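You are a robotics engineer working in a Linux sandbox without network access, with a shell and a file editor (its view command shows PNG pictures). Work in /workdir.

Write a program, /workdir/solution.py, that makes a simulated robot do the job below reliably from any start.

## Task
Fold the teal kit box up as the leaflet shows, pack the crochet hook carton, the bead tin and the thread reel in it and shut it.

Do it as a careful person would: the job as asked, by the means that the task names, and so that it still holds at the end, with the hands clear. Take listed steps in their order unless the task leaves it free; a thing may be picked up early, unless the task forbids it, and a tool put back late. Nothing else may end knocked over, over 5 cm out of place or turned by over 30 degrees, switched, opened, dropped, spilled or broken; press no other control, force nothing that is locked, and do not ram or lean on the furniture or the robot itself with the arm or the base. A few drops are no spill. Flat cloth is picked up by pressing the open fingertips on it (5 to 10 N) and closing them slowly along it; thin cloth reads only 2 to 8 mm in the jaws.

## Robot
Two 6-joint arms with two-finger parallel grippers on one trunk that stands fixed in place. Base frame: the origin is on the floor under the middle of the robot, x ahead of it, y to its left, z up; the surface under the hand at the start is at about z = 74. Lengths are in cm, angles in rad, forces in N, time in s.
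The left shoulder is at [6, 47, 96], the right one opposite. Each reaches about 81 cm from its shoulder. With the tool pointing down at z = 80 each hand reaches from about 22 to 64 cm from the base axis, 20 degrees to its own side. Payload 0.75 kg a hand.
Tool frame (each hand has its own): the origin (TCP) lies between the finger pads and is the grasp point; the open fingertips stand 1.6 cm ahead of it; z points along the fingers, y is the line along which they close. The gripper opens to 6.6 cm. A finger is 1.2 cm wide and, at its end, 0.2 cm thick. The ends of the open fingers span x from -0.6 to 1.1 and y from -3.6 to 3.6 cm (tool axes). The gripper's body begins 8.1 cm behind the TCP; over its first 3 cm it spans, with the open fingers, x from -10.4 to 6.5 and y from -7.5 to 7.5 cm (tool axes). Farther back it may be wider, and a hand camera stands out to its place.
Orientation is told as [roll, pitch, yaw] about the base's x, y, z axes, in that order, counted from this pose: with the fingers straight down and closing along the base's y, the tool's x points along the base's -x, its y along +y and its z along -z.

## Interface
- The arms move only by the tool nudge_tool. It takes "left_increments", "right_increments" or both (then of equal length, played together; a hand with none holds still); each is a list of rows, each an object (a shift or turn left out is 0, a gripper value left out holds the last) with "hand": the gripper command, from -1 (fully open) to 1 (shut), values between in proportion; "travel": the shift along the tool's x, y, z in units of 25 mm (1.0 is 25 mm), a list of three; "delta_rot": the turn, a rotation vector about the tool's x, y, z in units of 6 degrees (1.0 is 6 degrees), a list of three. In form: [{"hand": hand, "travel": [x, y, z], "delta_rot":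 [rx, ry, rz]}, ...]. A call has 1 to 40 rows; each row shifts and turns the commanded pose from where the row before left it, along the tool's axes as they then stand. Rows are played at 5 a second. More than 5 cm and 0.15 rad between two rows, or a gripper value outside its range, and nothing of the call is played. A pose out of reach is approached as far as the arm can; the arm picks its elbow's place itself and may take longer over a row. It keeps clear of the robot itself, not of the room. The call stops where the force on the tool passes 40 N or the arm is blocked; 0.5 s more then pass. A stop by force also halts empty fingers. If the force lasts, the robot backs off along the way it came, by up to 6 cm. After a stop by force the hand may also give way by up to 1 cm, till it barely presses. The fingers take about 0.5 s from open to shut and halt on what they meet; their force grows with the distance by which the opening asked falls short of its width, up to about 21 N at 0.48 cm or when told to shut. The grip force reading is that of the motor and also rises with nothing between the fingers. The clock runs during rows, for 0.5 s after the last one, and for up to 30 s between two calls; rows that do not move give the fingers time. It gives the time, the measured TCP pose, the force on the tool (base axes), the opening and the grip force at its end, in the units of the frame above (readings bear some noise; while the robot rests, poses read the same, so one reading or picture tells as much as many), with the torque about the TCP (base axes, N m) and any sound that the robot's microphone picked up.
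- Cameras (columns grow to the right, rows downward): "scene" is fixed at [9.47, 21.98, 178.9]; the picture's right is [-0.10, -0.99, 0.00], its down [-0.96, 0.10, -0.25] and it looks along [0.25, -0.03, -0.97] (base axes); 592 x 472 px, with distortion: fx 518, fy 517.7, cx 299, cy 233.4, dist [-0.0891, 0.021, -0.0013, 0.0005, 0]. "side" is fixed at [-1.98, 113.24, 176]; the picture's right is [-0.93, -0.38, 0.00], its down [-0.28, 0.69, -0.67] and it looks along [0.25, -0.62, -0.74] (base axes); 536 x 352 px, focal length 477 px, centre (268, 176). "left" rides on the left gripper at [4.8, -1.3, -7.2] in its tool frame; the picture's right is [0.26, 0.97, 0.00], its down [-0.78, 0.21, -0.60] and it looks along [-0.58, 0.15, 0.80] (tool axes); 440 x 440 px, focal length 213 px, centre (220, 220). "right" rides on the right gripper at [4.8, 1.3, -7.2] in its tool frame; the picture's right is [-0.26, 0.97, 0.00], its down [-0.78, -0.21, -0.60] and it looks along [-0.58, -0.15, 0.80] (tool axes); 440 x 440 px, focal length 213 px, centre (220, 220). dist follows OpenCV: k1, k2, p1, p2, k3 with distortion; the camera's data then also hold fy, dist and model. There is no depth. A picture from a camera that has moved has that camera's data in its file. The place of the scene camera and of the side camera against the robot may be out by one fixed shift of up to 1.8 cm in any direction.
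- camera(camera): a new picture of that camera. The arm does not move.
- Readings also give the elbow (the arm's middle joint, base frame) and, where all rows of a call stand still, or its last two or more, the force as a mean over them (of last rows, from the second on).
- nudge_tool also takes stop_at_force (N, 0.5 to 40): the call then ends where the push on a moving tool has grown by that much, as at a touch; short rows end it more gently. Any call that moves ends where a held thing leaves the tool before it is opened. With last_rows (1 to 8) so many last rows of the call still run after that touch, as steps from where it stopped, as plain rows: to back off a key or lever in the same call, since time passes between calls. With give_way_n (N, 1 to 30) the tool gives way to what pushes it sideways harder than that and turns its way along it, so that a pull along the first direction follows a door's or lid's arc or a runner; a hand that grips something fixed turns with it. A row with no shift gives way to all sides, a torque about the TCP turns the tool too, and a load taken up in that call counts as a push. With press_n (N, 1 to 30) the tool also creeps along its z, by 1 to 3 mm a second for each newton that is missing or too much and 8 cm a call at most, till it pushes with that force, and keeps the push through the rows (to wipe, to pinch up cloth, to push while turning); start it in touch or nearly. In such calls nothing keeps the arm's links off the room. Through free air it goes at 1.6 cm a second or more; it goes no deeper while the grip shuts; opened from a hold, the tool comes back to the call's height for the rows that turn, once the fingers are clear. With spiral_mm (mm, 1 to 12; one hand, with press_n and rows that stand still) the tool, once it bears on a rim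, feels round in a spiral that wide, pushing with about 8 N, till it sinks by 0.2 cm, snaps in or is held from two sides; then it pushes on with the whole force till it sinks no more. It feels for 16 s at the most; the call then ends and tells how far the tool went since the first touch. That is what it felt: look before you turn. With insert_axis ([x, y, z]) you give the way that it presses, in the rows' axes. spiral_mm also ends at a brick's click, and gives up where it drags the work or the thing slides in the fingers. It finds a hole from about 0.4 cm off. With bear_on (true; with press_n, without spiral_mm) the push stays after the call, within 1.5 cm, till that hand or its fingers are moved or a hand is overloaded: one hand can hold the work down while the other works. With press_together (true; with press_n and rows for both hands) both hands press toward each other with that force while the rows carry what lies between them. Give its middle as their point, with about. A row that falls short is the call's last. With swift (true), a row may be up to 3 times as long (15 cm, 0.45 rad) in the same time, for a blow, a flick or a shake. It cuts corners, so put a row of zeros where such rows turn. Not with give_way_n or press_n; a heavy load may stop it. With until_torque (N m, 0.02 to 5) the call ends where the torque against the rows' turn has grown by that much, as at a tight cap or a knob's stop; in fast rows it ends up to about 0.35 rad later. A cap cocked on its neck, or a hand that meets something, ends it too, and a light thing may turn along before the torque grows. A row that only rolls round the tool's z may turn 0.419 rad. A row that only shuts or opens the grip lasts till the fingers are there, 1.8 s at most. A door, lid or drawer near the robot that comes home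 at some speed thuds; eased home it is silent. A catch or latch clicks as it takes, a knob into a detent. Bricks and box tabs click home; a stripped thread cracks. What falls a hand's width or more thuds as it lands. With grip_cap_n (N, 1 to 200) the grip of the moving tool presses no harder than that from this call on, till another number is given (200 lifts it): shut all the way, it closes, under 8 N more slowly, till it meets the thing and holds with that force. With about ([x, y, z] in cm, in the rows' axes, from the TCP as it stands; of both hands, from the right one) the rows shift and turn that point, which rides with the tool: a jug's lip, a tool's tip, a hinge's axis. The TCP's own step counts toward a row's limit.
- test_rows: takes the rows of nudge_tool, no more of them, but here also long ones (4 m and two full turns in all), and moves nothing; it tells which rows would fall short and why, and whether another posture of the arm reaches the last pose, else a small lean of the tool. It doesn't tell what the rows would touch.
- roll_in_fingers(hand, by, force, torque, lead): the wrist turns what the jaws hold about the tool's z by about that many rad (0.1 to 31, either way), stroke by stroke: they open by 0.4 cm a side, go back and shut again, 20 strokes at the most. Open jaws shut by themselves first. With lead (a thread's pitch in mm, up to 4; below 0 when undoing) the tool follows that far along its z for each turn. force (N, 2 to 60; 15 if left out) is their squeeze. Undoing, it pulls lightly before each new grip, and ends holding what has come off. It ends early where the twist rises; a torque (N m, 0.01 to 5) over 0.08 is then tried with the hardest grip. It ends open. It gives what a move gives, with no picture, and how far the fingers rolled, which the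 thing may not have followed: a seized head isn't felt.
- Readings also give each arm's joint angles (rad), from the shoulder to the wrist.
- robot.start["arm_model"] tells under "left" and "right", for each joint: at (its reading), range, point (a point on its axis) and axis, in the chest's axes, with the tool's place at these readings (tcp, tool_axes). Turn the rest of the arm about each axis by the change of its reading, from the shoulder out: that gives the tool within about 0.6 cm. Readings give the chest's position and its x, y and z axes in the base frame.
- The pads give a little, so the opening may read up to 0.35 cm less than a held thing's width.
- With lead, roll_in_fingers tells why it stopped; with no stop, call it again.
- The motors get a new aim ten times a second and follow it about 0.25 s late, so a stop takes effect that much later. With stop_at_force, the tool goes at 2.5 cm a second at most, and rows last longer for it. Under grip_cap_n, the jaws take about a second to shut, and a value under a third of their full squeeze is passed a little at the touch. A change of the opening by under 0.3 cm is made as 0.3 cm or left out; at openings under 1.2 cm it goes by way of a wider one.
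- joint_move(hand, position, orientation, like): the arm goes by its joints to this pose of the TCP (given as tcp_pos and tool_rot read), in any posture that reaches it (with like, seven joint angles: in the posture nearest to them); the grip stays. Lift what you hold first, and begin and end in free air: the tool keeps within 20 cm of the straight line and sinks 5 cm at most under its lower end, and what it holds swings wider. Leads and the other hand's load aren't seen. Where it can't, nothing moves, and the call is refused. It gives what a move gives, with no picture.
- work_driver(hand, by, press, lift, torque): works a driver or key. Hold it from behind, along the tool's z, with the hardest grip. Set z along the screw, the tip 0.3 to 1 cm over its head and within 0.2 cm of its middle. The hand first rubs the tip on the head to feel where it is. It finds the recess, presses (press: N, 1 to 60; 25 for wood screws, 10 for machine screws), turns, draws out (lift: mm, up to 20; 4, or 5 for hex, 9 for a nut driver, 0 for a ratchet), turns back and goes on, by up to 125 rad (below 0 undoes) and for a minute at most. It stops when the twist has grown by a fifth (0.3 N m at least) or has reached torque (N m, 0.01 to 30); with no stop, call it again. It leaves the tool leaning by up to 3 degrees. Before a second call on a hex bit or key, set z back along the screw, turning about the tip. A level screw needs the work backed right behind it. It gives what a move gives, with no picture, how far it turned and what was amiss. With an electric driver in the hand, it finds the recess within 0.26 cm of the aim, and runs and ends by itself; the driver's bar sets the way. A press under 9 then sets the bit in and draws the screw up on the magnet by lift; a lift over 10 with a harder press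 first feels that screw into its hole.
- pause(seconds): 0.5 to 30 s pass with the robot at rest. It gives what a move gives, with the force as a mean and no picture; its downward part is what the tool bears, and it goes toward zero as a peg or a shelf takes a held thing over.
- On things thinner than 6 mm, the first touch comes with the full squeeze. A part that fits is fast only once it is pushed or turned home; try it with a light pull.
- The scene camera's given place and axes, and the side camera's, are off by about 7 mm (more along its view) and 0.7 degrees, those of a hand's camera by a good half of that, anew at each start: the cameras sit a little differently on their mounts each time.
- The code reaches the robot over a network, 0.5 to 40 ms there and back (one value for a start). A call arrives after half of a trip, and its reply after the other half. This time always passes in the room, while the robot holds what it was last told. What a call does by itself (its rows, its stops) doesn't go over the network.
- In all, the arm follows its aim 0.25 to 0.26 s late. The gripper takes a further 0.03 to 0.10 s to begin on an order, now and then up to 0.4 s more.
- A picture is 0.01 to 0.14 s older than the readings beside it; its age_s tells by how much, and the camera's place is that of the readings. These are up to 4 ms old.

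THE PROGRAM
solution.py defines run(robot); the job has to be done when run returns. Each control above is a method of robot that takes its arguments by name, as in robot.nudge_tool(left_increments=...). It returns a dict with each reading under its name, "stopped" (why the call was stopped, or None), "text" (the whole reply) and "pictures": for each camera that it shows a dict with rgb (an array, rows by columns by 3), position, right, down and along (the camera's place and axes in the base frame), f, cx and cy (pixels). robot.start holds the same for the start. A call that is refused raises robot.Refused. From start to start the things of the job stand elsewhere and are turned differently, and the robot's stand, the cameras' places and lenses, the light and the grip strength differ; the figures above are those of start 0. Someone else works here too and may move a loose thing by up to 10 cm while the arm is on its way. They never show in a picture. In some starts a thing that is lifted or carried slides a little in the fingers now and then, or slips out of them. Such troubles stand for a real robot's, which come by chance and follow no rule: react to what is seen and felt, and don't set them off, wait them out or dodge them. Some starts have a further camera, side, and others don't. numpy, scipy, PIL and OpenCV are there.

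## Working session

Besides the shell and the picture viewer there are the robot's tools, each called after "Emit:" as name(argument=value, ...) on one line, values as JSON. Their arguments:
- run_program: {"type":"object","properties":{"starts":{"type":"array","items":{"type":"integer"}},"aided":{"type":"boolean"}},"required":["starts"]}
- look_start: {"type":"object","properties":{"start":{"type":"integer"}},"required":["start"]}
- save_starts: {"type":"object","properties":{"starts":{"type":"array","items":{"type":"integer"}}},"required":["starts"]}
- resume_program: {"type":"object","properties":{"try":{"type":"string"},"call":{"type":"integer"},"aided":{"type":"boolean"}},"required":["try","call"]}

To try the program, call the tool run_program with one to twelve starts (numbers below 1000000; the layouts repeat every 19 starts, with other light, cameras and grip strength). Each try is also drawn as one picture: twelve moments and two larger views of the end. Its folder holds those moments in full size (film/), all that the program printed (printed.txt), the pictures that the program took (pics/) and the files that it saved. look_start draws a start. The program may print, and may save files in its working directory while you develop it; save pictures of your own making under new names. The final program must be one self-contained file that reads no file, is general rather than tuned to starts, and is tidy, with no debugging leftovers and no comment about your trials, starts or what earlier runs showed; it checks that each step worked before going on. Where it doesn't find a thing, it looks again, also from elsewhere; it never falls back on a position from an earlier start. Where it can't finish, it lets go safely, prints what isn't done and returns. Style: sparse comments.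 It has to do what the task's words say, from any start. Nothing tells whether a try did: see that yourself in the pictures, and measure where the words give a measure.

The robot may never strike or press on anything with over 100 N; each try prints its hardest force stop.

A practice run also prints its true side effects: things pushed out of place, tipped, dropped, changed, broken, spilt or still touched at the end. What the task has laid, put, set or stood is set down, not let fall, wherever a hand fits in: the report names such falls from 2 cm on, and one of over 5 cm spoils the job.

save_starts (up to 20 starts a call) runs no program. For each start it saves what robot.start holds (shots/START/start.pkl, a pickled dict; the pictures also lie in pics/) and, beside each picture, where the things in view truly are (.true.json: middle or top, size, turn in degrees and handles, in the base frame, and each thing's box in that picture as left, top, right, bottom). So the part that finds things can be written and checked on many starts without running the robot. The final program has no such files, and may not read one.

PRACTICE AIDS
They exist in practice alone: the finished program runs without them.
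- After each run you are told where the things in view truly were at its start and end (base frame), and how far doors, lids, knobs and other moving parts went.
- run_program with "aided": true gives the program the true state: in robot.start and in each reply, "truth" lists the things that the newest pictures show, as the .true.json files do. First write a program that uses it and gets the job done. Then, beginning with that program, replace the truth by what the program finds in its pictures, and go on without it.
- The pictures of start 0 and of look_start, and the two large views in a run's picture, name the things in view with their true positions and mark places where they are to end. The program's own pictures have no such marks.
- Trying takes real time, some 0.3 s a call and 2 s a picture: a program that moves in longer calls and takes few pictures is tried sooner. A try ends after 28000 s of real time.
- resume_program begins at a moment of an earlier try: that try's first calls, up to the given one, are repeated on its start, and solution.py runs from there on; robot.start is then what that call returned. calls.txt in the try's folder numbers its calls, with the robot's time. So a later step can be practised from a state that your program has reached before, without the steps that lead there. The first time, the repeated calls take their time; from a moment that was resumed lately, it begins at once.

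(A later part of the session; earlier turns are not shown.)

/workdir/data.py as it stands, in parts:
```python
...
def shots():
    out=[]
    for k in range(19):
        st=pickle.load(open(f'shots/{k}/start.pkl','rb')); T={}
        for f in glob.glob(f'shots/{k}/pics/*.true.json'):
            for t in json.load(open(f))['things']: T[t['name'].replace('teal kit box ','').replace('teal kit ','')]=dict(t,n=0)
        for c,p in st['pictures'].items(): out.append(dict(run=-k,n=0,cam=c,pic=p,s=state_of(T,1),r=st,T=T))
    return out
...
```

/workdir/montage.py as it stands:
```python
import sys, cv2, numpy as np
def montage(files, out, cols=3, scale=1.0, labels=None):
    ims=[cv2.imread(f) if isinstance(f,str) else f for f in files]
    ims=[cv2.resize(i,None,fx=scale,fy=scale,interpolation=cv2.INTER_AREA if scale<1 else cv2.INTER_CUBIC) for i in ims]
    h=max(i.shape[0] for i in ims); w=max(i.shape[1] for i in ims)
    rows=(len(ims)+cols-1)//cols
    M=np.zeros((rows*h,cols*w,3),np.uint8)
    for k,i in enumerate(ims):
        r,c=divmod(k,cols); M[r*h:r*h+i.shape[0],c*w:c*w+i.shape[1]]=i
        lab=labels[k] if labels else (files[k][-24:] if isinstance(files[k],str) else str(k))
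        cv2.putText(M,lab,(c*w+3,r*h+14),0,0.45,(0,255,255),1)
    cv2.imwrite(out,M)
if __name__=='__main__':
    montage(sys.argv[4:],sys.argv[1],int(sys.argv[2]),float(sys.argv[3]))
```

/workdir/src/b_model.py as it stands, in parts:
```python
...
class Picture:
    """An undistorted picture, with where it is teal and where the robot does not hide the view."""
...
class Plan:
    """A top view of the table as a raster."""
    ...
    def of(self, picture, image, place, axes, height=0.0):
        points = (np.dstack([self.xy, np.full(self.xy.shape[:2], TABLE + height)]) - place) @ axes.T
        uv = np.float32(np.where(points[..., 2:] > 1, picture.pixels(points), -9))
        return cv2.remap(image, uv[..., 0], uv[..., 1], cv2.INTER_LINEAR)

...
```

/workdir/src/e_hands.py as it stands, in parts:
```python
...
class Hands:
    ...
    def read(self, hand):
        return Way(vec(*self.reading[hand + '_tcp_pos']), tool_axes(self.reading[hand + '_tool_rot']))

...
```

View /workdir/runs/056_start26/film.png

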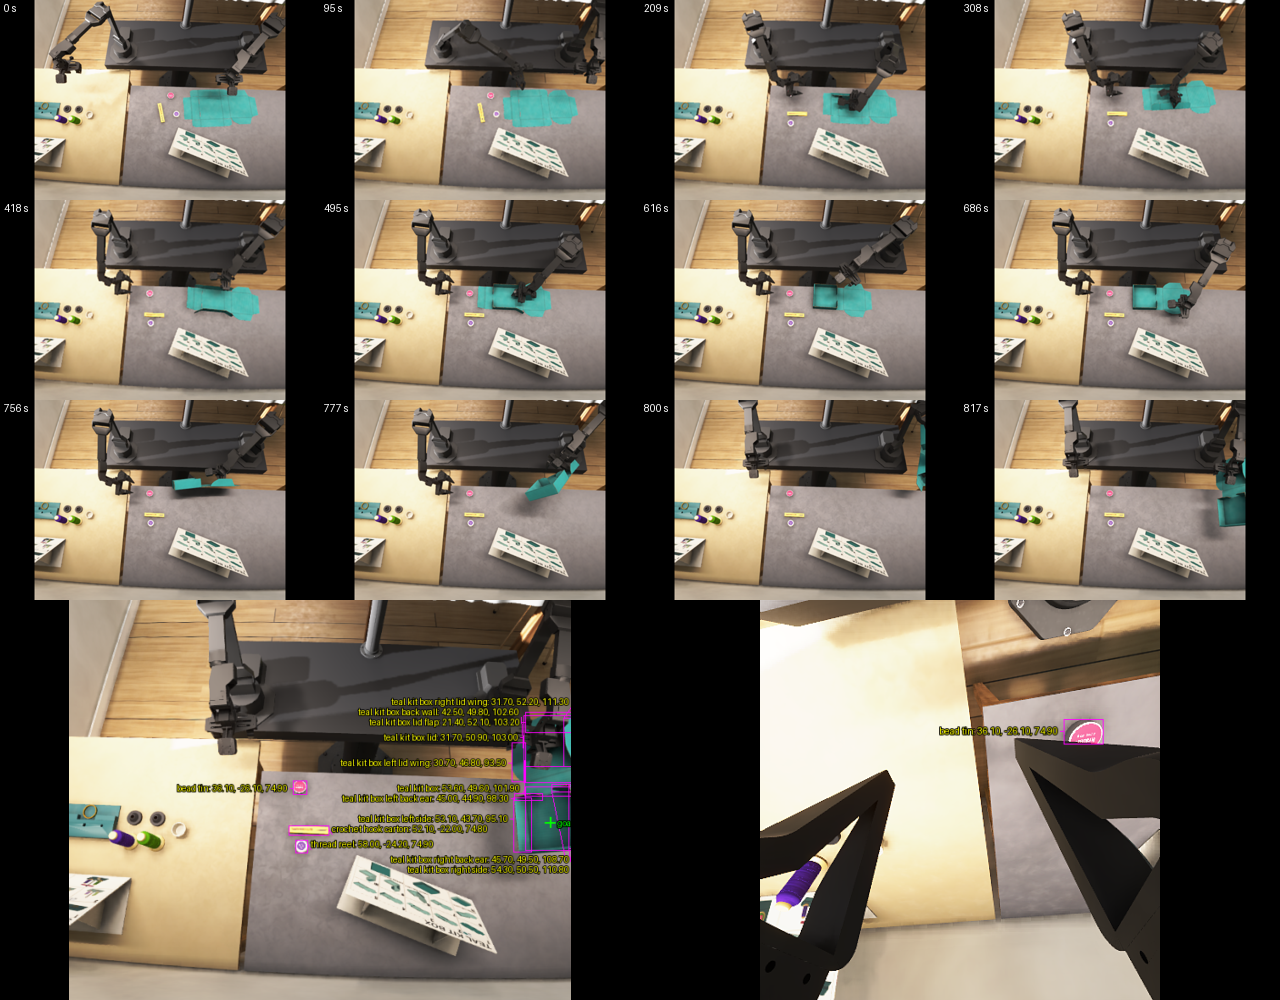

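```bash
cd /workdir && awk '/== 8/,0' runs/056_start26/trace.txt | tail -75 | cut -c1-210
```

```text
392 overbend far wing 1.4
393   . travel  L5 (7.67 23.37 6.22) g6.59/0 F[3, -1, 4] fw=90 t=95 ns=90 nbe=89 fs=91 fw=79 fbe=87 box [37.8, -0.8, 74.1] 2.0 t0
394   . overbend  L11 (7.24 23.81 -0.01) g6.52/0 F[12, -6, 16] fw=90 t=95 ns=90 nbe=89 fs=91 fw=79 fbe=87 box [37.8, -0.7, 74.1] 2.0 t0
395   . overbend  L37 (4.67 24.04 0.52) g1.22/0 F[7, -1, 14] fw=90 t=95 fl=1 ns=90 nbe=89 fs=91 fw=162 fbe=87 box [37.8, -0.6, 74.1] 3.0 t0
396   . overbend  L15 (7.68 23.59 7.56) g6.59/0 F[-1, 0, -7] fw=90 t=95 fl=1 ns=90 nbe=89 fs=91 fw=94 fbe=87 box [37.5, -0.9, 74.1] 3.0 t0
399   SEE slr q0.02 0.00 2 (37.2 -0.8 3) d(-0.13 0.08 -0.3) fw 93~1[94] 
402   SEE slr q0.02 0.00 1 (37.2 -0.8 3) d(-0.13 0.08 -0.2)  
402 slide_box [38.5, -1.5] 2.6
402 lever_up near wing
403   . travel  L11 (-10.41 23.92 1.30) g6.59/0 F[2, -1, 5] fw=90 t=95 fl=1 ns=90 nbe=89 fs=91 fw=94 fbe=87 box [37.5, -0.9, 74.1] 3.0 t0
404   . lever_up  L8 (-10.56 23.98 0.41) g6.59/0 F[-4, 5, 5] fw=90 t=95 fl=1 ns=90 nbe=89 fs=91 fw=94 fbe=87 box [37.5, -0.9, 74.1] 3.0 t0 >> left hand out of reach, approached as far as the arm can: row 2 (row
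405   . lever_up  L7 (-10.44 23.72 -0.13) g6.59/0 F[-4, 4, 14] fw=90 t=95 fl=1 ns=90 nbe=89 fs=91 fw=94 fbe=87 box [37.5, -0.9, 74.1] 3.0 t0 >> left hand out of reach, approached as far as the arm can: row 2 (r
406   . lever_up  L6 (-10.44 23.72 -0.11) g6.59/0 F[-3, 0, 11] fw=90 t=95 fl=1 ns=90 nbe=89 fs=91 fw=94 fbe=87 box [37.5, -0.9, 74.1] 3.0 t0 >> left hand out of reach, approached as far as the arm can: row 2 (r
407   . lever_up  L6 (-10.44 23.72 -0.11) g6.58/0 F[-3, 2, 11] fw=90 t=95 fl=1 ns=90 nbe=89 fs=91 fw=94 fbe=87 box [37.5, -0.9, 74.1] 3.0 t0 >> left hand out of reach, approached as far as the arm can: row 1 (r
408   . lever_up  L6 (-10.43 23.72 -0.11) g6.58/0 F[-4, 1, 12] fw=90 t=95 fl=1 ns=90 nbe=89 fs=91 fw=94 fbe=87 box [37.5, -0.9, 74.1] 3.0 t0 >> left hand out of reach, approached as far as the arm can: row 1 (r
409   . lever_up  L6 (-10.43 23.72 -0.11) g6.58/0 F[-4, 1, 9] fw=90 t=95 fl=1 ns=90 nbe=89 fs=91 fw=94 fbe=87 box [37.5, -0.9, 74.1] 3.0 t0 >> left hand out of reach, approached as far as the arm can: row 1 (ro
410   . lever_up  L6 (-10.43 23.72 -0.11) g6.57/0 F[-4, 2, 12] fw=90 t=95 fl=1 ns=90 nbe=89 fs=91 fw=94 fbe=87 box [37.5, -0.9, 74.1] 3.0 t0 >> left hand out of reach, approached as far as the arm can: row 1 (r
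411   . lever_up  L6 (-10.43 23.72 -0.11) g6.57/0 F[-2, 0, 11] fw=90 t=95 fl=1 ns=90 nbe=89 fs=91 fw=94 fbe=87 box [37.5, -0.9, 74.1] 3.0 t0 >> left hand out of reach, approached as far as the arm can: row 1 (r
412   . lever_up  L6 (-10.43 23.72 -0.11) g6.58/0 F[-1, 0, 12] fw=90 t=95 fl=1 ns=90 nbe=89 fs=91 fw=94 fbe=87 box [37.5, -0.9, 74.1] 3.0 t0 >> left hand out of reach, approached as far as the arm can: row 1 (r
413   . lever_up  L6 (-10.43 23.72 -0.11) g6.58/0 F[-2, 1, 12] fw=90 t=95 fl=1 ns=90 nbe=89 fs=91 fw=94 fbe=87 box [37.5, -0.9, 74.1] 3.0 t0 >> left hand out of reach, approached as far as the arm can: row 1 (r
414   . lever_up  L6 (-10.43 23.72 -0.11) g6.58/0 F[-1, 0, 11] fw=90 t=95 fl=1 ns=90 nbe=89 fs=91 fw=94 fbe=87 box [37.5, -0.9, 74.1] 3.0 t0 >> left hand out of reach, approached as far as the arm can: row 1 (r
415   . lever_up  L6 (-10.43 23.72 -0.11) g6.58/0 F[-1, -1, 11] fw=90 t=95 fl=1 ns=90 nbe=89 fs=91 fw=94 fbe=87 box [37.5, -0.9, 74.1] 3.0 t0 >> left hand out of reach, approached as far as the arm can: row 1 (
416   . lever_up  L6 (-10.43 23.72 -0.11) g6.58/0 F[-2, 0, 11] fw=90 t=95 fl=1 ns=90 nbe=89 fs=91 fw=94 fbe=87 box [37.5, -0.9, 74.1] 3.0 t0 >> left hand out of reach, approached as far as the arm can: row 1 (r
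417   . lever_up  L6 (-10.43 23.72 -0.11) g6.58/0 F[-2, 0, 11] fw=90 t=95 fl=1 ns=90 nbe=89 fs=91 fw=94 fbe=87 box [37.5, -0.9, 74.1] 3.0 t0 >> left hand out of reach, approached as far as the arm can: row 1 (r
418   . lever_up  L6 (-10.43 23.72 -0.11) g6.59/0 F[-1, 0, 11] fw=90 t=95 fl=1 ns=90 nbe=89 fs=91 fw=94 fbe=87 box [37.5, -0.9, 74.1] 3.0 t0 >> left hand out of reach, approached as far as the arm can: row 1 (r
419   . lever_up  L6 (-10.42 23.73 -0.10) g6.58/0 F[-4, 3, 7] fw=90 t=95 fl=1 ns=90 nbe=89 fs=91 fw=94 fbe=87 box [37.5, -0.9, 74.1] 3.0 t0 >> left hand out of reach, approached as far as the arm can: row 1 (ro
420   . lever_up  L6 (-10.42 23.74 -0.11) g6.58/0 F[-3, 3, 9] fw=90 t=95 fl=1 ns=90 nbe=89 fs=91 fw=94 fbe=87 box [37.5, -0.9, 74.1] 3.0 t0 >> left hand out of reach, approached as far as the arm can: row 1 (ro
421   . lever_up  L6 (-10.42 23.74 -0.11) g6.58/0 F[-3, 3, 8] fw=90 t=95 fl=1 ns=90 nbe=89 fs=91 fw=94 fbe=87 box [37.5, -0.9, 74.1] 3.0 t0 >> left hand out of reach, approached as far as the arm can: row 1 (ro
422   . lever_up  L6 (-10.42 23.74 -0.11) g6.58/0 F[-3, 2, 8] fw=90 t=95 fl=1 ns=90 nbe=89 fs=91 fw=94 fbe=87 box [37.5, -0.9, 74.1] 3.0 t0 >> left hand out of reach, approached as far as the arm can: row 1 (ro
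423   . lever_up  L6 (-11.39 25.30 -1.73) g6.58/0 F[-8, 5, 5] l=-1 fl=1 ns=90 nfe=90 nbe=89 fs=91 fw=94 ffe=90 fbe=87 box [31.7, 0.2, 78.3] -1.0 t61
424   . lever_up  L1 (-11.40 25.32 -1.72) g6.58/0 F[-8, 6, 5] l=-1 fl=1 ns=90 nfe=90 nbe=89 fs=91 fw=94 ffe=90 fbe=87 box [31.8, 0.2, 78.3] -1.0 t60
425   . lever_up  L1 (-11.37 25.32 -1.72) g6.58/0 F[-8, 6, 5] fl=1 ns=90 nfe=90 nbe=89 fs=91 fw=94 ffe=90 fbe=87 box [31.8, 0.2, 78.3] -1.0 t60
426   . lever_up  L1 (-11.44 25.36 -1.70) g6.58/0 F[-7, 6, 4] l=-1 fl=1 ns=90 nfe=90 nbe=89 fs=91 fw=94 ffe=90 fbe=87 box [31.7, 0.2, 78.1] -2.0 t60
427   . lever_up  L1 (-11.41 25.35 -1.69) g6.57/0 F[-8, 5, 5] fl=1 ns=90 nfe=90 nbe=89 fs=91 fw=94 ffe=90 fbe=87 box [31.8, 0.2, 78.1] -2.0 t59
428   . lever_up  L2 (-10.86 25.39 -1.67) g5.36/0 F[-9, 6, 5] l=-1 fl=1 ns=90 nfe=90 nbe=89 fs=91 fw=94 ffe=90 fbe=87 box [31.9, 0.2, 78.1] -2.0 t58
429   . lever_up  L12 (-10.65 25.22 -0.24) g4.21/0 F[4, -3, 5] t=95 fl=1 ns=90 nbe=89 fs=91 fw=94 ffe=90 fbe=87 box [33.3, 0.0, 76.5] -1.0 t33 >> stopped in row 10 (left hand): the force on the tool passed its 
430   . lever_up  L7 (-10.04 24.93 0.71) g4.21/0 F[6, -4, 6] t=95 fl=1 ns=90 nbe=89 fs=91 fw=94 ffe=90 fbe=87 box [34.1, -0.4, 76.0] -2.0 t22 >> stopped in row 7 (left hand): the force on the tool passed its li
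431   . lever_up  L5 (-9.81 24.91 1.13) g4.19/0 F[6, -4, 5] t=95 fl=1 ns=90 nbe=89 fs=91 fw=94 ffe=90 fbe=87 box [34.5, -0.4, 75.4] -1.0 t15 >> stopped in row 5 (left hand): the force on the tool passed its lim
432   . lever_up  L17 (-9.66 24.70 1.26) g4.35/0 F[4, -2, 6] t=95 fl=1 ns=90 nbe=89 fs=91 fw=94 ffe=90 fbe=87 box [34.8, -0.6, 75.5] -1.0 t15 >> stopped in row 5 (left hand): the force on the tool passed its li
433   . lever_up  L16 (-9.89 24.69 1.52) g5.07/0 F[2, -1, 7] t=95 fl=1 ns=90 nbe=89 fs=91 fw=94 ffe=90 fbe=87 box [34.8, -0.6, 75.6] -1.0 t16 >> stopped in row 6 (left hand): the force on the tool passed its li
434   . lever_up  L13 (-9.97 23.63 7.04) g6.58/0 F[0, 1, -8] fw=90 t=95 bw=-2 l=-4 fl=1 ns=90 nbe=88 fw=94 ffe=90 fbe=87 box [35.2, -0.9, 87.2] 4.0 t64
437   BLIND slr q0.73 0.34 484 (37.2 -0.8 3) d(2.17 0.08 -1.2) nw 15~25[0] 
437   BLIND slr q0.72 0.21 281 (37.2 -0.8 3) d(2.17 0.08 -1.2) fw 90~10[90] t 93~10[95] iw 87~10[84] ns 90~10[90] nw 15~25[0] nfe 90~10[90] nbe 88~10[88] fs 90~10[91] fw 93~10[94] ffe 90~10[90] fbe 86~10[87] 
438   . travel  L9 (-5.93 24.68 19.83) g6.58/0 F[0, -1, -7] iw=85 bw=-2 l=-4 fl=1 ns=90 nfe=90 nbe=88 fs=91 fw=94 fbe=87 box [51.8, 12.9, 102.4] 59.0 t65
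441   BLIND slr q0.90 0.42 201 (37.2 -0.8 3) d(-14.43 -13.72 -56.2) fw 90~10[90] t 93~10[95] iw 87~10[85] ns 90~10[90] nw 15~25[0] nfe 90~10[90] nbe 88~10[88] fs 90~10[91] fw 93~10[94] ffe 90~10[90] fbe 86~10[8
441   BLIND slr q0.89 0.44 176 (37.2 -0.8 3) d(-14.43 -13.72 -56.2) fw 90~10[90] t 93~10[95] iw 87~10[85] ns 90~10[90] nw 15~25[0] nfe 90~10[90] nbe 88~10[88] fs 90~10[91] fw 93~10[94] ffe 90~10[90] fbe 86~10[8
442   . travel  L21 (-5.48 29.76 18.70) g6.58/0 F[10, -4, -1] iw=85 bw=-1 l=-1 fl=1 ns=90 nfe=90 nbe=88 fs=91 fw=94 fbe=87 box [11.8, 15.2, 104.0] -14.0 t84
445   BLIND slr q0.96 0.52 448 (37.2 -0.8 3) d(25.57 -16.02 16.8) fw 90~10[90] t 93~10[95] iw 87~10[85] ns 90~10[90] nw 15~25[0] nfe 90~10[90] nbe 88~10[88] fs 90~10[91] fw 93~10[94] ffe 90~10[90] fbe 86~10[87]
445   BLIND slr q0.97 0.57 415 (37.2 -0.8 3) d(25.57 -16.02 16.8) fw 90~10[90] t 93~10[95] iw 87~10[85] ns 90~10[90] nw 15~25[0] nfe 90~10[90] nbe 88~10[88] fs 90~10[91] fw 93~10[94] ffe 90~10[90] fbe 86~10[87]
446   . travel  L21 (-10.09 29.17 18.22) g6.58/0 F[9, -5, 0] iw=85 bw=-1 l=-2 fl=1 ns=90 nfe=90 nbe=88 fs=91 fw=94 fbe=87 box [44.2, 19.8, 108.1] 89.0 t66
449   BLIND slr q0.90 0.50 271 (37.2 -0.8 3) d(-6.83 -20.62 -86.2) fw 90~10[90] t 93~10[95] iw 87~10[85] ns 90~10[90] nw 15~25[0] nfe 90~10[90] nbe 88~10[88] fs 90~10[91] fw 93~10[94] ffe 90~10[90] fbe 86~10[87
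449   BLIND slr q0.90 0.47 286 (37.2 -0.8 3) d(-6.83 -20.62 -86.2) fw 90~10[90] t 93~10[95] iw 87~10[85] ns 90~10[90] nw 15~25[0] nfe 90~10[90] nbe 88~10[88] fs 90~10[91] fw 93~10[94] ffe 90~10[90] fbe 86~10[87
450   . travel  L12 (-6.25 45.63 22.19) g6.58/0 F[-8, -2, -5] iw=85 bw=-1 l=-3 fl=1 ns=90 nfe=90 nbe=88 fs=91 fw=94 fbe=87 box [53.3, 48.9, 102.0] 83.0 t65
451   . travel  R19 (-10.47 -43.22 22.17) g6.59/0 F[11, 0, 0] iw=85 bw=-1 l=-3 fl=1 ns=90 nfe=90 nbe=88 fs=91 fw=94 fbe=87 box [53.4, 49.0, 102.1] 83.0 t65
453   BLIND s q0.07 0.23 2 (47.0 61.5 43) d(-6.18 12.52 -40.2) fw 90~10[90] t 93~10[95] iw 87~10[85] ns 90~10[90] nw 15~25[0] nfe 90~10[90] nbe 88~10[88] fs 90~10[91] fw 93~10[94] ffe 90~10[90] fbe 86~10[87] 
453   BLIND s q0.06 0.23 2 (47.0 61.5 43) d(-6.18 12.52 -40.2) fw 90~10[90] t 93~10[95] iw 87~10[85] ns 90~10[90] nw 15~25[0] nfe 90~10[90] nbe 88~10[88] fs 90~10[91] fw 93~10[94] ffe 90~10[90] fbe 86~10[87] 
454   . travel  L11 (-6.61 23.44 19.43) g6.58/0 F[-5, -9, -2] t=95 iw=85 bw=-1 l=-3 fl=1 ns=90 nfe=90 nbe=88 fs=91 fw=94 fbe=87 box [34.2, 97.0, 101.5] 153.0 t63
454   MISS left [-0.25  0.12 -0.51] 1.9
457   BLIND slr q0.95 0.51 203 (47.0 61.5 43) d(13.02 -35.48 -110.2) fw 90~10[90] t 93~10[95] iw 87~10[85] ns 90~10[90] nw 15~25[0] nfe 90~10[90] nbe 88~10[88] fs 90~10[91] fw 93~10[94] ffe 90~10[90] fbe 86~10[
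457   BLIND slr q0.94 0.58 125 (47.0 61.5 43) d(13.02 -35.48 -110.2) fw 90~10[90] t 93~10[95] iw 87~10[85] ns 90~10[90] nw 15~25[0] nfe 90~10[90] nbe 88~10[88] fs 90~10[91] fw 93~10[94] ffe 90~10[90] fbe 86~10[
458   . travel  L21 (-8.90 18.54 19.04) g6.59/1 F[7, 6, 0] iw=85 bw=-2 l=-5 fl=1 ns=90 nfe=90 nbe=88 fs=91 fw=94 fbe=87 box [3.2, 66.0, 98.6] -99.0 t45
461   BLIND slr q0.92 0.35 43 (47.0 61.5 43) d(44.02 -4.48 141.8) fw 90~10[90] t 93~10[94] iw 87~10[85] ns 90~10[90] nw 15~25[0] nfe 90~10[90] nbe 88~10[88] fs 90~10[91] fw 93~10[94] ffe 90~10[90] fbe 86~10[87]
461   BLIND slr q0.93 0.36 31 (47.0 61.5 43) d(44.02 -4.48 141.8) fw 90~10[90] t 93~10[94] iw 87~10[85] ns 90~10[90] nw 15~25[0] nfe 90~10[90] nbe 88~10[88] fs 90~10[91] fw 93~10[94] ffe 90~10[90] fbe 86~10[87]
462   . travel  L30 (-24.88 0.08 22.19) g6.58/0 F[-7, 3, -5] iw=85 bw=-3 l=-4 fl=1 ns=90 nfe=90 nbe=88 fs=91 fw=94 fbe=87 box [53.5, 49.7, 101.8] 82.0 t66
464   BLIND s q0.07 0.23 2 (45.5 62.0 43) d(-7.78 12.32 -39.2) fw 90~10[90] t 93~10[94] iw 87~10[85] ns 90~10[90] nw 15~25[0] nfe 90~10[90] nbe 88~10[88] fs 90~10[91] fw 93~10[94] ffe 90~10[90] fbe 86~10[87] 
464   BLIND s q0.07 0.23 3 (45.5 62.0 43) d(-7.78 12.32 -39.2) fw 90~10[90] t 93~10[94] iw 87~10[85] ns 90~10[90] nw 15~25[0] nfe 90~10[90] nbe 88~10[88] fs 90~10[91] fw 93~10[94] ffe 90~10[90] fbe 86~10[87] 
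465   .   L3 (-24.03 -1.27 22.27) g6.58/0 F[-5, 1, -3] iw=85 bw=-3 l=-4 fl=1 ns=90 nfe=90 nbe=88 fs=91 fw=94 fbe=87 box [53.5, 49.6, 101.8] 81.0 t66
466   .   R3 (-84.99 -66.45 21.93) g6.59/0 F[7, 0, 3] iw=85 bw=-3 l=-4 fl=1 ns=90 nfe=90 nbe=88 fs=91 fw=94 fbe=87 box [53.6, 49.6, 101.8] 81.0 t66
466 SETBACK travel a place is beyond the right arm
467   .   L3 (-24.01 -1.25 22.30) g6.58/0 F[-6, -1, -4] iw=85 bw=-3 l=-4 fl=1 ns=90 nfe=90 nbe=88 fs=91 fw=94 fbe=87 box [53.6, 49.6, 101.8] 81.0 t66
468   .   R3 (-85.22 -66.42 21.92) g6.59/0 F[11, 2, 0] iw=85 bw=-3 l=-4 fl=1 ns=90 nfe=90 nbe=88 fs=91 fw=94 fbe=87 box [53.6, 49.6, 101.8] 81.0 t66
468 SETBACK travel a place is beyond the right arm
468 -- calls 146 fw=90 t=94 iw=85 bw=-3 l=-4 fl=1 ns=90 nfe=90 nbe=88 fs=91 fw=94 ffe=90 fbe=87 box [53.6, 49.6, 101.8] 81.0 t66
469   .   L3 (-23.88 -1.13 22.33) g6.58/0 F[-8, 0, -4] iw=85 bw=-3 l=-4 fl=1 ns=90 nfe=90 nbe=88 fs=91 fw=94 fbe=87 box [53.6, 49.6, 101.9] 80.0 t67
470   .   R3 (-85.48 -66.41 21.95) g6.59/0 F[11, 2, 1] iw=85 bw=-3 l=-4 fl=1 ns=90 nfe=90 nbe=88 fs=91 fw=94 fbe=87 box [53.6, 49.6, 101.9] 80.0 t67
```

```bash
cd /workdir && python3 - <<'E' | cut -c1-600 | head -30
import pickle
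L=pickle.load(open('runs/056_start26/log.pkl','rb'))
for e in L:
    if e['n'] in (404,405,422,423,429):
        print(e['n'],e['left_tcp_pos'],e['left_tool_rot'],e['left_joint angles']); print([l for l in e['text'].split('\n') if not l.startswith(('left_','right_','chest','time_s'))])
E
cat rect.py | head -40; cat src/b_model.py
```

```text
404 [25.45, 22.1, 76.18] [0.047, -0.017, -1.511] [0.927, 0.349, 0.0, 2.271, -0.066, 0.483, -0.527]
["left hand out of reach, approached as far as the arm can: row 2 (row 2: the arm would meet the robot's body; short by 0.4 cm and 0.0 rad)", "left joints allow a turn about the tool's z of: [0.0, 0.0]", 'stops so far: 1, the hardest at 40 N']
405 [25.6, 21.87, 75.65] [0.049, -0.025, -1.508] [0.925, 0.37, 0.0, 2.265, -0.063, 0.463, -0.527]
["left hand out of reach, approached as far as the arm can: row 2 (row 2: the arm would meet the robot's body; short by 0.7 cm and 0.017 rad)", "left joints allow a turn about the tool's z of: [0.0, 0.0]", 'stops so far: 1, the hardest at 40 N']
422 [25.62, 21.88, 75.67] [0.044, -0.022, -1.51] [0.923, 0.37, 0.0, 2.262, -0.052, 0.469, -0.541]
["left hand out of reach, approached as far as the arm can: row 1 (row 1: the arm would meet the robot's body; short by 0.7 cm and 0.035 rad)", "left joints allow a turn about the tool's z of: [0.0, -2.618]", 'stops so far: 1, the hardest at 40 N']
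423 [24.75, 23.28, 74.01] [-0.042, 0.035, -1.503] [0.892, 0.429, 0.0, 2.25, 0.028, 0.515, -0.635]
["left joints allow a turn about the tool's z of: [2.443, -3.665]", 'stops so far: 1, the hardest at 40 N']
429 [26.2, 23.09, 75.29] [-0.447, 0.028, -1.553] [0.7, 0.562, 0.0, 1.99, 0.325, 0.979, -1.084]
["left joints allow a turn about the tool's z of: [1.92, -4.014]", 'stops so far: 2, the hardest at 40 N', 'stopped in row 10 (left hand): the force on the tool passed its limit at 40 N (the readings are from after the stop); the commanded pose is now the measured one']
from xlib import *
def project(c,P):
    d=np.asarray(P,float)-c['position']
    z=d@c['along']; x=d@c['right']/z; y=d@c['down']/z
    if 'dist' in c:
        k1,k2,p1,p2,k3=c['dist']; r=x*x+y*y; g=1+r*(k1+r*(k2+r*k3))
        x,y=x*g+2*p1*x*y+p2*(r+2*x*x),y*g+p1*(r+2*y*y)+2*p2*x*y
    uv=np.stack([c['f']*x+c['cx'],c.get('fy',c['f'])*y+c['cy']],-1)
    uv[z<=0.1]=-1e4
    return uv
def rect(c,box,ur=(-16,16),vr=(-22,38),s=20,z=74.15,grid=True):
    B=rv2R([0,0,np.radians(box['yaw'])])
    V,U=np.meshgrid(np.arange(vr[1],vr[0],-1/s),np.arange(ur[1],ur[0],-1/s))
    P=np.stack([U,V,0*U],-1)@B.T+A(box['centre'][0],box['centre'][1],z)
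    uv=project(c,P).astype(np.float32)-.5
    im=cv2.remap(c['rgb'][...,::-1].copy(),uv[...,0],uv[...,1],cv2.INTER_CUBIC)
    if grid:
        for v in range(int(vr[0]),int(vr[1])+1):
            for u in range(int(ur[0]),int(ur[1])+1):
                cv2.circle(im,(int((vr[1]-v)*s),int((ur[1]-u)*s)),2 if (u%5==0 and v%5==0) else 0,(0,0,255),-1)
    return im
if __name__=='__main__':
    L=pickle.load(open('runs/006_start8/log.pkl','rb'))
    box=[t for t in L[0]['truth'] if t['name']=='teal kit box'][0]
    ims=[]
    for r in L[1:]:
        for k,c in r['pictures'].items(): ims.append(rect(c,box,s=15)); print(len(ims)-1,k,r['n'],c['f'])
    from montage import montage
    montage([ims[i] for i in (0,1,2,3,9,13)],'v/m.png',2)
# ---------------------------------------------------------------- the blank and how it looks

CARD = .15
Panel = namedtuple('Panel', 'parent hinge outward outline')


def blank():
    def panel(parent, hinge, outward, outline):
        return Panel(parent, vec(*hinge, 0), vec(*outward, 0), np.array(outline, float))

    def strip(parent, start, half):
        return panel(parent, (0, start), (0, np.sign(start)), half + [(-u, v) for u, v in half[::-1]])

    panels = {'base': strip(None, 0, [(8.6, -8.45), (8.6, 8.45)]),
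              'front': strip('base', -8.45, [(8.6, -13.86), (8.6, -8.45)]),
              'top': strip('front', -13.86, [(8.6, -14.35), (8.6, -13.86)]),
              'inner': strip('top', -14.35, [(8.2, -19.6), (8.2, -14.35)]),
              'back': strip('base', 8.45, [(8.6, 8.45), (8.6, 13.85)]),
              'lid': strip('back', 13.85, [(8.25, 13.85), (8.25, 30.1)]),
              'flap': strip('lid', 30.1, [(7.8, 30.1), (7.8, 33), (6.6, 34.75)])}
    side = [(8.6, -8.22), (14, -8.22), (14, 8.22), (8.6, 8.22)]
    ear = [(8.75, 8.22), (14, 8.22), (14, 12.9), (12.8, 14.1), (8.75, 14.1)]
    wing = [(8.25, 14.3), (9.55, 14.75), (10.95, 15.85), (12.05, 17.55), (12.95, 19.75), (12.95, 28.15), (8.25, 29.7)]
    for s, name in ((-1, 'near'), (1, 'far')):
        panels[name + ' side'] = panel('base', (8.6 * s, 0), (s, 0), np.array(side) * (s, 1))
        panels[name + ' wing'] = panel('lid', (8.25 * s, 0), (s, 0), np.array(wing) * (s, 1))
        for t, end in ((-1, ' front ear'), (1, ' back ear')):
            panels[name + end] = panel(name + ' side', (0, 8.22 * t), (0, t), np.array(ear) * (s, t))
    return panels


PANELS = blank()
FOLDS = [name for name in PANELS if name != 'base']


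def cut_edges(name):
    """The free edges of a panel in short pieces: start, end and outward normal."""
    outline = PANELS[name].outline
    neighbours = [np.float32(p.outline) for n, p in PANELS.items() if n == PANELS[name].parent or p.parent == name]
    pieces = []
    for p, q in zip(outline, np.roll(outline, -1, 0)):
        normal = unit([q[1] - p[1], p[0] - q[0]])
        normal *= np.sign(normal @ (p - outline.mean(0)))
        ends = np.linspace(p, q, int(np.linalg.norm(q - p) / 1.5) + 2)
        for a, b in zip(ends, ends[1:]):
            beyond = tuple(map(float, (a + b) / 2 + .03 * normal))
            if all(cv2.pointPolygonTest(other, beyond, False) <= 0 for other in neighbours):
                pieces.append([a, b, normal])
    return np.array(pieces).reshape(-1, 3, 2)


OUTLINES = np.array([np.pad(p.outline, ((0, 7 - len(p.outline)), (0, 0)), 'edge') for p in PANELS.values()])
CUTS = np.concatenate([cut_edges(name) for name in PANELS])
CUT_PANELS = np.concatenate([[n] * len(cut_edges(name)) for n, name in enumerate(PANELS)]).astype(int)


@lru_cache(4)
def folded(angles):
    """The panels' corners and normals and the cut edges in the box's axes, for a tuple of the folds' angles."""
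    frames = {'base': (np.eye(3), vec(0, 0, .09))}
    for name, angle in zip(FOLDS, angles):
        panel = PANELS[name]
        R, t = frames[panel.parent]
        S = about(cross(panel.outward, UP), angle)
        frames[name] = R @ S, t + R @ (panel.hinge - S @ panel.hinge)
    R, t = map(np.array, zip(*frames.values()))
    axes = R.transpose(0, 2, 1)
    cuts = CUTS @ axes[CUT_PANELS, :2]
    return OUTLINES @ axes[:, :2] + t[:, None], axes[:, 2], cuts[:, :2] + t[CUT_PANELS, None], cuts[:, 2]


def in_front(polygon, near=1.5):
    if polygon[:, 2].min() >= near:
        return polygon
    kept = []
    for p, q in zip(polygon, np.roll(polygon, -1, 0)):
        if p[2] >= near:
            kept.append(p)
        if (p[2] >= near) != (q[2] >= near):
            kept.append(p + (q - p) * (near - p[2]) / (q[2] - p[2]))
    return np.array(kept)


def disc(size):
    return cv2.getStructuringElement(cv2.MORPH_ELLIPSE, (size, size))


def shrunk(image, k):
    return cv2.resize(image, None, fx=1 / k, fy=1 / k, interpolation=cv2.INTER_AREA)


class Picture:
    """An undistorted picture, with where it is teal and where the robot does not hide the view."""

    def __init__(self, camera, data, joints=None):
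        self.camera, self.joints, self.levels = camera, joints, {}
        self.K = np.array([[data['f'], 0, data['cx'] - .5], [0, data.get('fy', data['f']), data['cy'] - .5], [0, 0, 1]])
        self.rgb = data['rgb'] if data.get('dist') is None else cv2.undistort(data['rgb'], self.K, vec(*data['dist']))
        self.place = vec(*data['position'])
        self.axes = np.array([data['right'], data['down'], data['along']], float)
        r, g, b = cv2.split(np.float32(self.rgb))
        self.teal = np.clip(((np.minimum(g, 1.15 * b) - r) / (g + r + 12) - .06) / .22, 0, 1)
        level = np.median(g[self.teal > .9]) if (self.teal > .9).sum() > 500 else 150
        dark = cv2.GaussianBlur(np.float32(self.rgb.max(2)), (0, 0), .8) < .42 * level
        dark &= cv2.GaussianBlur(self.teal, (0, 0), 1) < .6
        self.known = 1 - np.float32(cv2.dilate(cv2.morphologyEx(np.uint8(dark), cv2.MORPH_OPEN, disc(7)), disc(7)))

    def pixels(self, points):
        """Projects points given in the camera's axes."""
        return points[..., :2] / points[..., 2:] * np.diag(self.K)[:2] + self.K[:2, 2]

    def hide(self, balls):
        for centre, radius in balls:
            point = self.axes @ (centre - self.place)
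            if point[2] > 2 * radius:
                size = self.K[0, 0] * radius * np.linalg.norm(point) / point[2] ** 2
                cv2.circle(self.known, np.int32(self.pixels(point)).tolist(), int(size) + 2, 0, -1)

    def cover(self, polygon):
        polygon = in_front(polygon)
        if len(polygon):
            cv2.fillConvexPoly(self.known, np.int32(self.pixels(polygon)), 0)

    def render(self, R, t, angles, k=1):
        """Where the card would show teal, k times smaller, if (R, t) led from the box's axes to the camera's."""
        size = np.array(self.teal.shape) // k
        image = np.zeros(4 * size, np.uint8)

        def corners(points):
            return np.int32(np.round(((self.pixels(points) + .5) * 4 / k - .5) * 16))

        faces, normals, cuts, outward = (part @ R.T for part in folded(tuple(angles)))
        faces, cuts = faces + t, cuts + t
        heights = (faces[:, 0] * normals).sum(1)
        for face in faces - (CARD / 2 * np.sign(heights)[:, None] * normals)[:, None]:
            face = in_front(face)
            if len(face):
                cv2.fillConvexPoly(image, corners(face), 255, 8, 4)
        middles = cuts.mean(1)
        part = heights[:, None] / (normals @ middles.T + 1e-9)
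        sides = np.cross(faces, np.roll(faces, -1, 1)) @ middles.T
        hidden = (part > 0) & ((1 - part) * middles[:, 2] > .05) & ((sides >= 0).all(1) | (sides <= 0).all(1))
        seen = ((outward * middles).sum(1) < 0) & (cuts[..., 2].min(1) > 1.5) & ~hidden.any(0)
        half = CARD / 2 * normals[CUT_PANELS, None]
        cv2.fillPoly(image, list(corners(np.hstack([cuts + half, cuts[:, ::-1] - half])[seen])), 0, 8, 4)
        return np.float32(shrunk(image, 4)) / 255

    def residual(self, R, t, angles, k):
        model = self.render(R, t, angles, k)
        if k not in self.levels:
            teal, known = (shrunk(image[:k * model.shape[0], :k * model.shape[1]], k)
                           for image in (self.teal * self.known, self.known))
            self.levels[k] = teal / (known + 1e-6), known ** 3 * k ** 1.25 / 4
        teal, weight = self.levels[k]
        return cv2.GaussianBlur((model - teal) * weight, (5, 5), .9).ravel()

    def misfit(self, model):
        """The share of the model that is not teal, and the share of its fringe that is."""
        inside = model * self.known
        core = np.uint8(model > .5)
        fringe = (cv2.dilate(core, disc(15)) - cv2.dilate(core, disc(5))) * self.known
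        return ((inside * (self.teal < .3)).sum() / (inside.sum() + 300),
                (fringe * (self.teal > .7)).sum() / (fringe.sum() + 300))


class Plan:
    """A top view of the table as a raster."""

    def __init__(self, low=(10, -55), high=(80, 80), per_cm=2):
        self.low, self.per_cm = vec(*low), per_cm
        self.xy = np.stack(np.meshgrid(*[np.arange(a, b, 1 / per_cm) for a, b in zip(low, high)], indexing='ij'), -1)

    def of(self, picture, image, place, axes, height=0.0):
        points = (np.dstack([self.xy, np.full(self.xy.shape[:2], TABLE + height)]) - place) @ axes.T
        uv = np.float32(np.where(points[..., 2:] > 1, picture.pixels(points), -9))
        return cv2.remap(image, uv[..., 0], uv[..., 1], cv2.INTER_LINEAR)

    def cells(self, xy):
        return np.clip(np.int32(np.round((xy - self.low) * self.per_cm)), 0, np.array(self.xy.shape[:2]) - 1)

    def distances(self, areas):
        """How far each cell is from the nearest of the areas, each the hull of some points."""
        free = np.ones(self.xy.shape[:2], np.uint8)
        for area in areas:
            cv2.fillConvexPoly(free, cv2.convexHull(self.cells(area)[:, ::-1].copy()), 0)
        return cv2.distanceTransform(free, cv2.DIST_L2, 5) / self.per_cm
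```

```bash
cd /workdir && ls shots/7 shots/7/pics | head -20; cat > te.py <<'E'
import sys,pickle,numpy as np,cv2
exec(open('src/a_geom.py').read()+open('src/b_model.py').read())
from montage import montage
ims=[]
for k in range(19):
    S=pickle.load(open(f'shots/{k}/start.pkl','rb'))
    p=Picture('scene',S['pictures']['scene']); plan=Plan((12,-45),(50,70),3.6)
    im=plan.of(p,p.rgb,p.place,p.axes)[::-1,::-1,::-1].copy()
    for x in (20,25,30,35):
        r=int((50-x)*3.6); im[r,::6]=(0,0,255); cv2.putText(im,str(x),(0,r),0,.3,(0,0,255),1)
    cv2.putText(im,str(k),(380,14),0,.5,(255,0,0),2)
    ims.append(im)
montage(ims,'v/m.png',3)
E
python3 te.py
```

```text
shots/7:
pics
start.pkl

shots/7/pics:
000_left.json
000_left.png
000_left.true.json
000_right.json
000_right.png
000_right.true.json
000_scene.json
000_scene.png
000_scene.true.json
000_side.json
000_side.png
000_side.true.json
```

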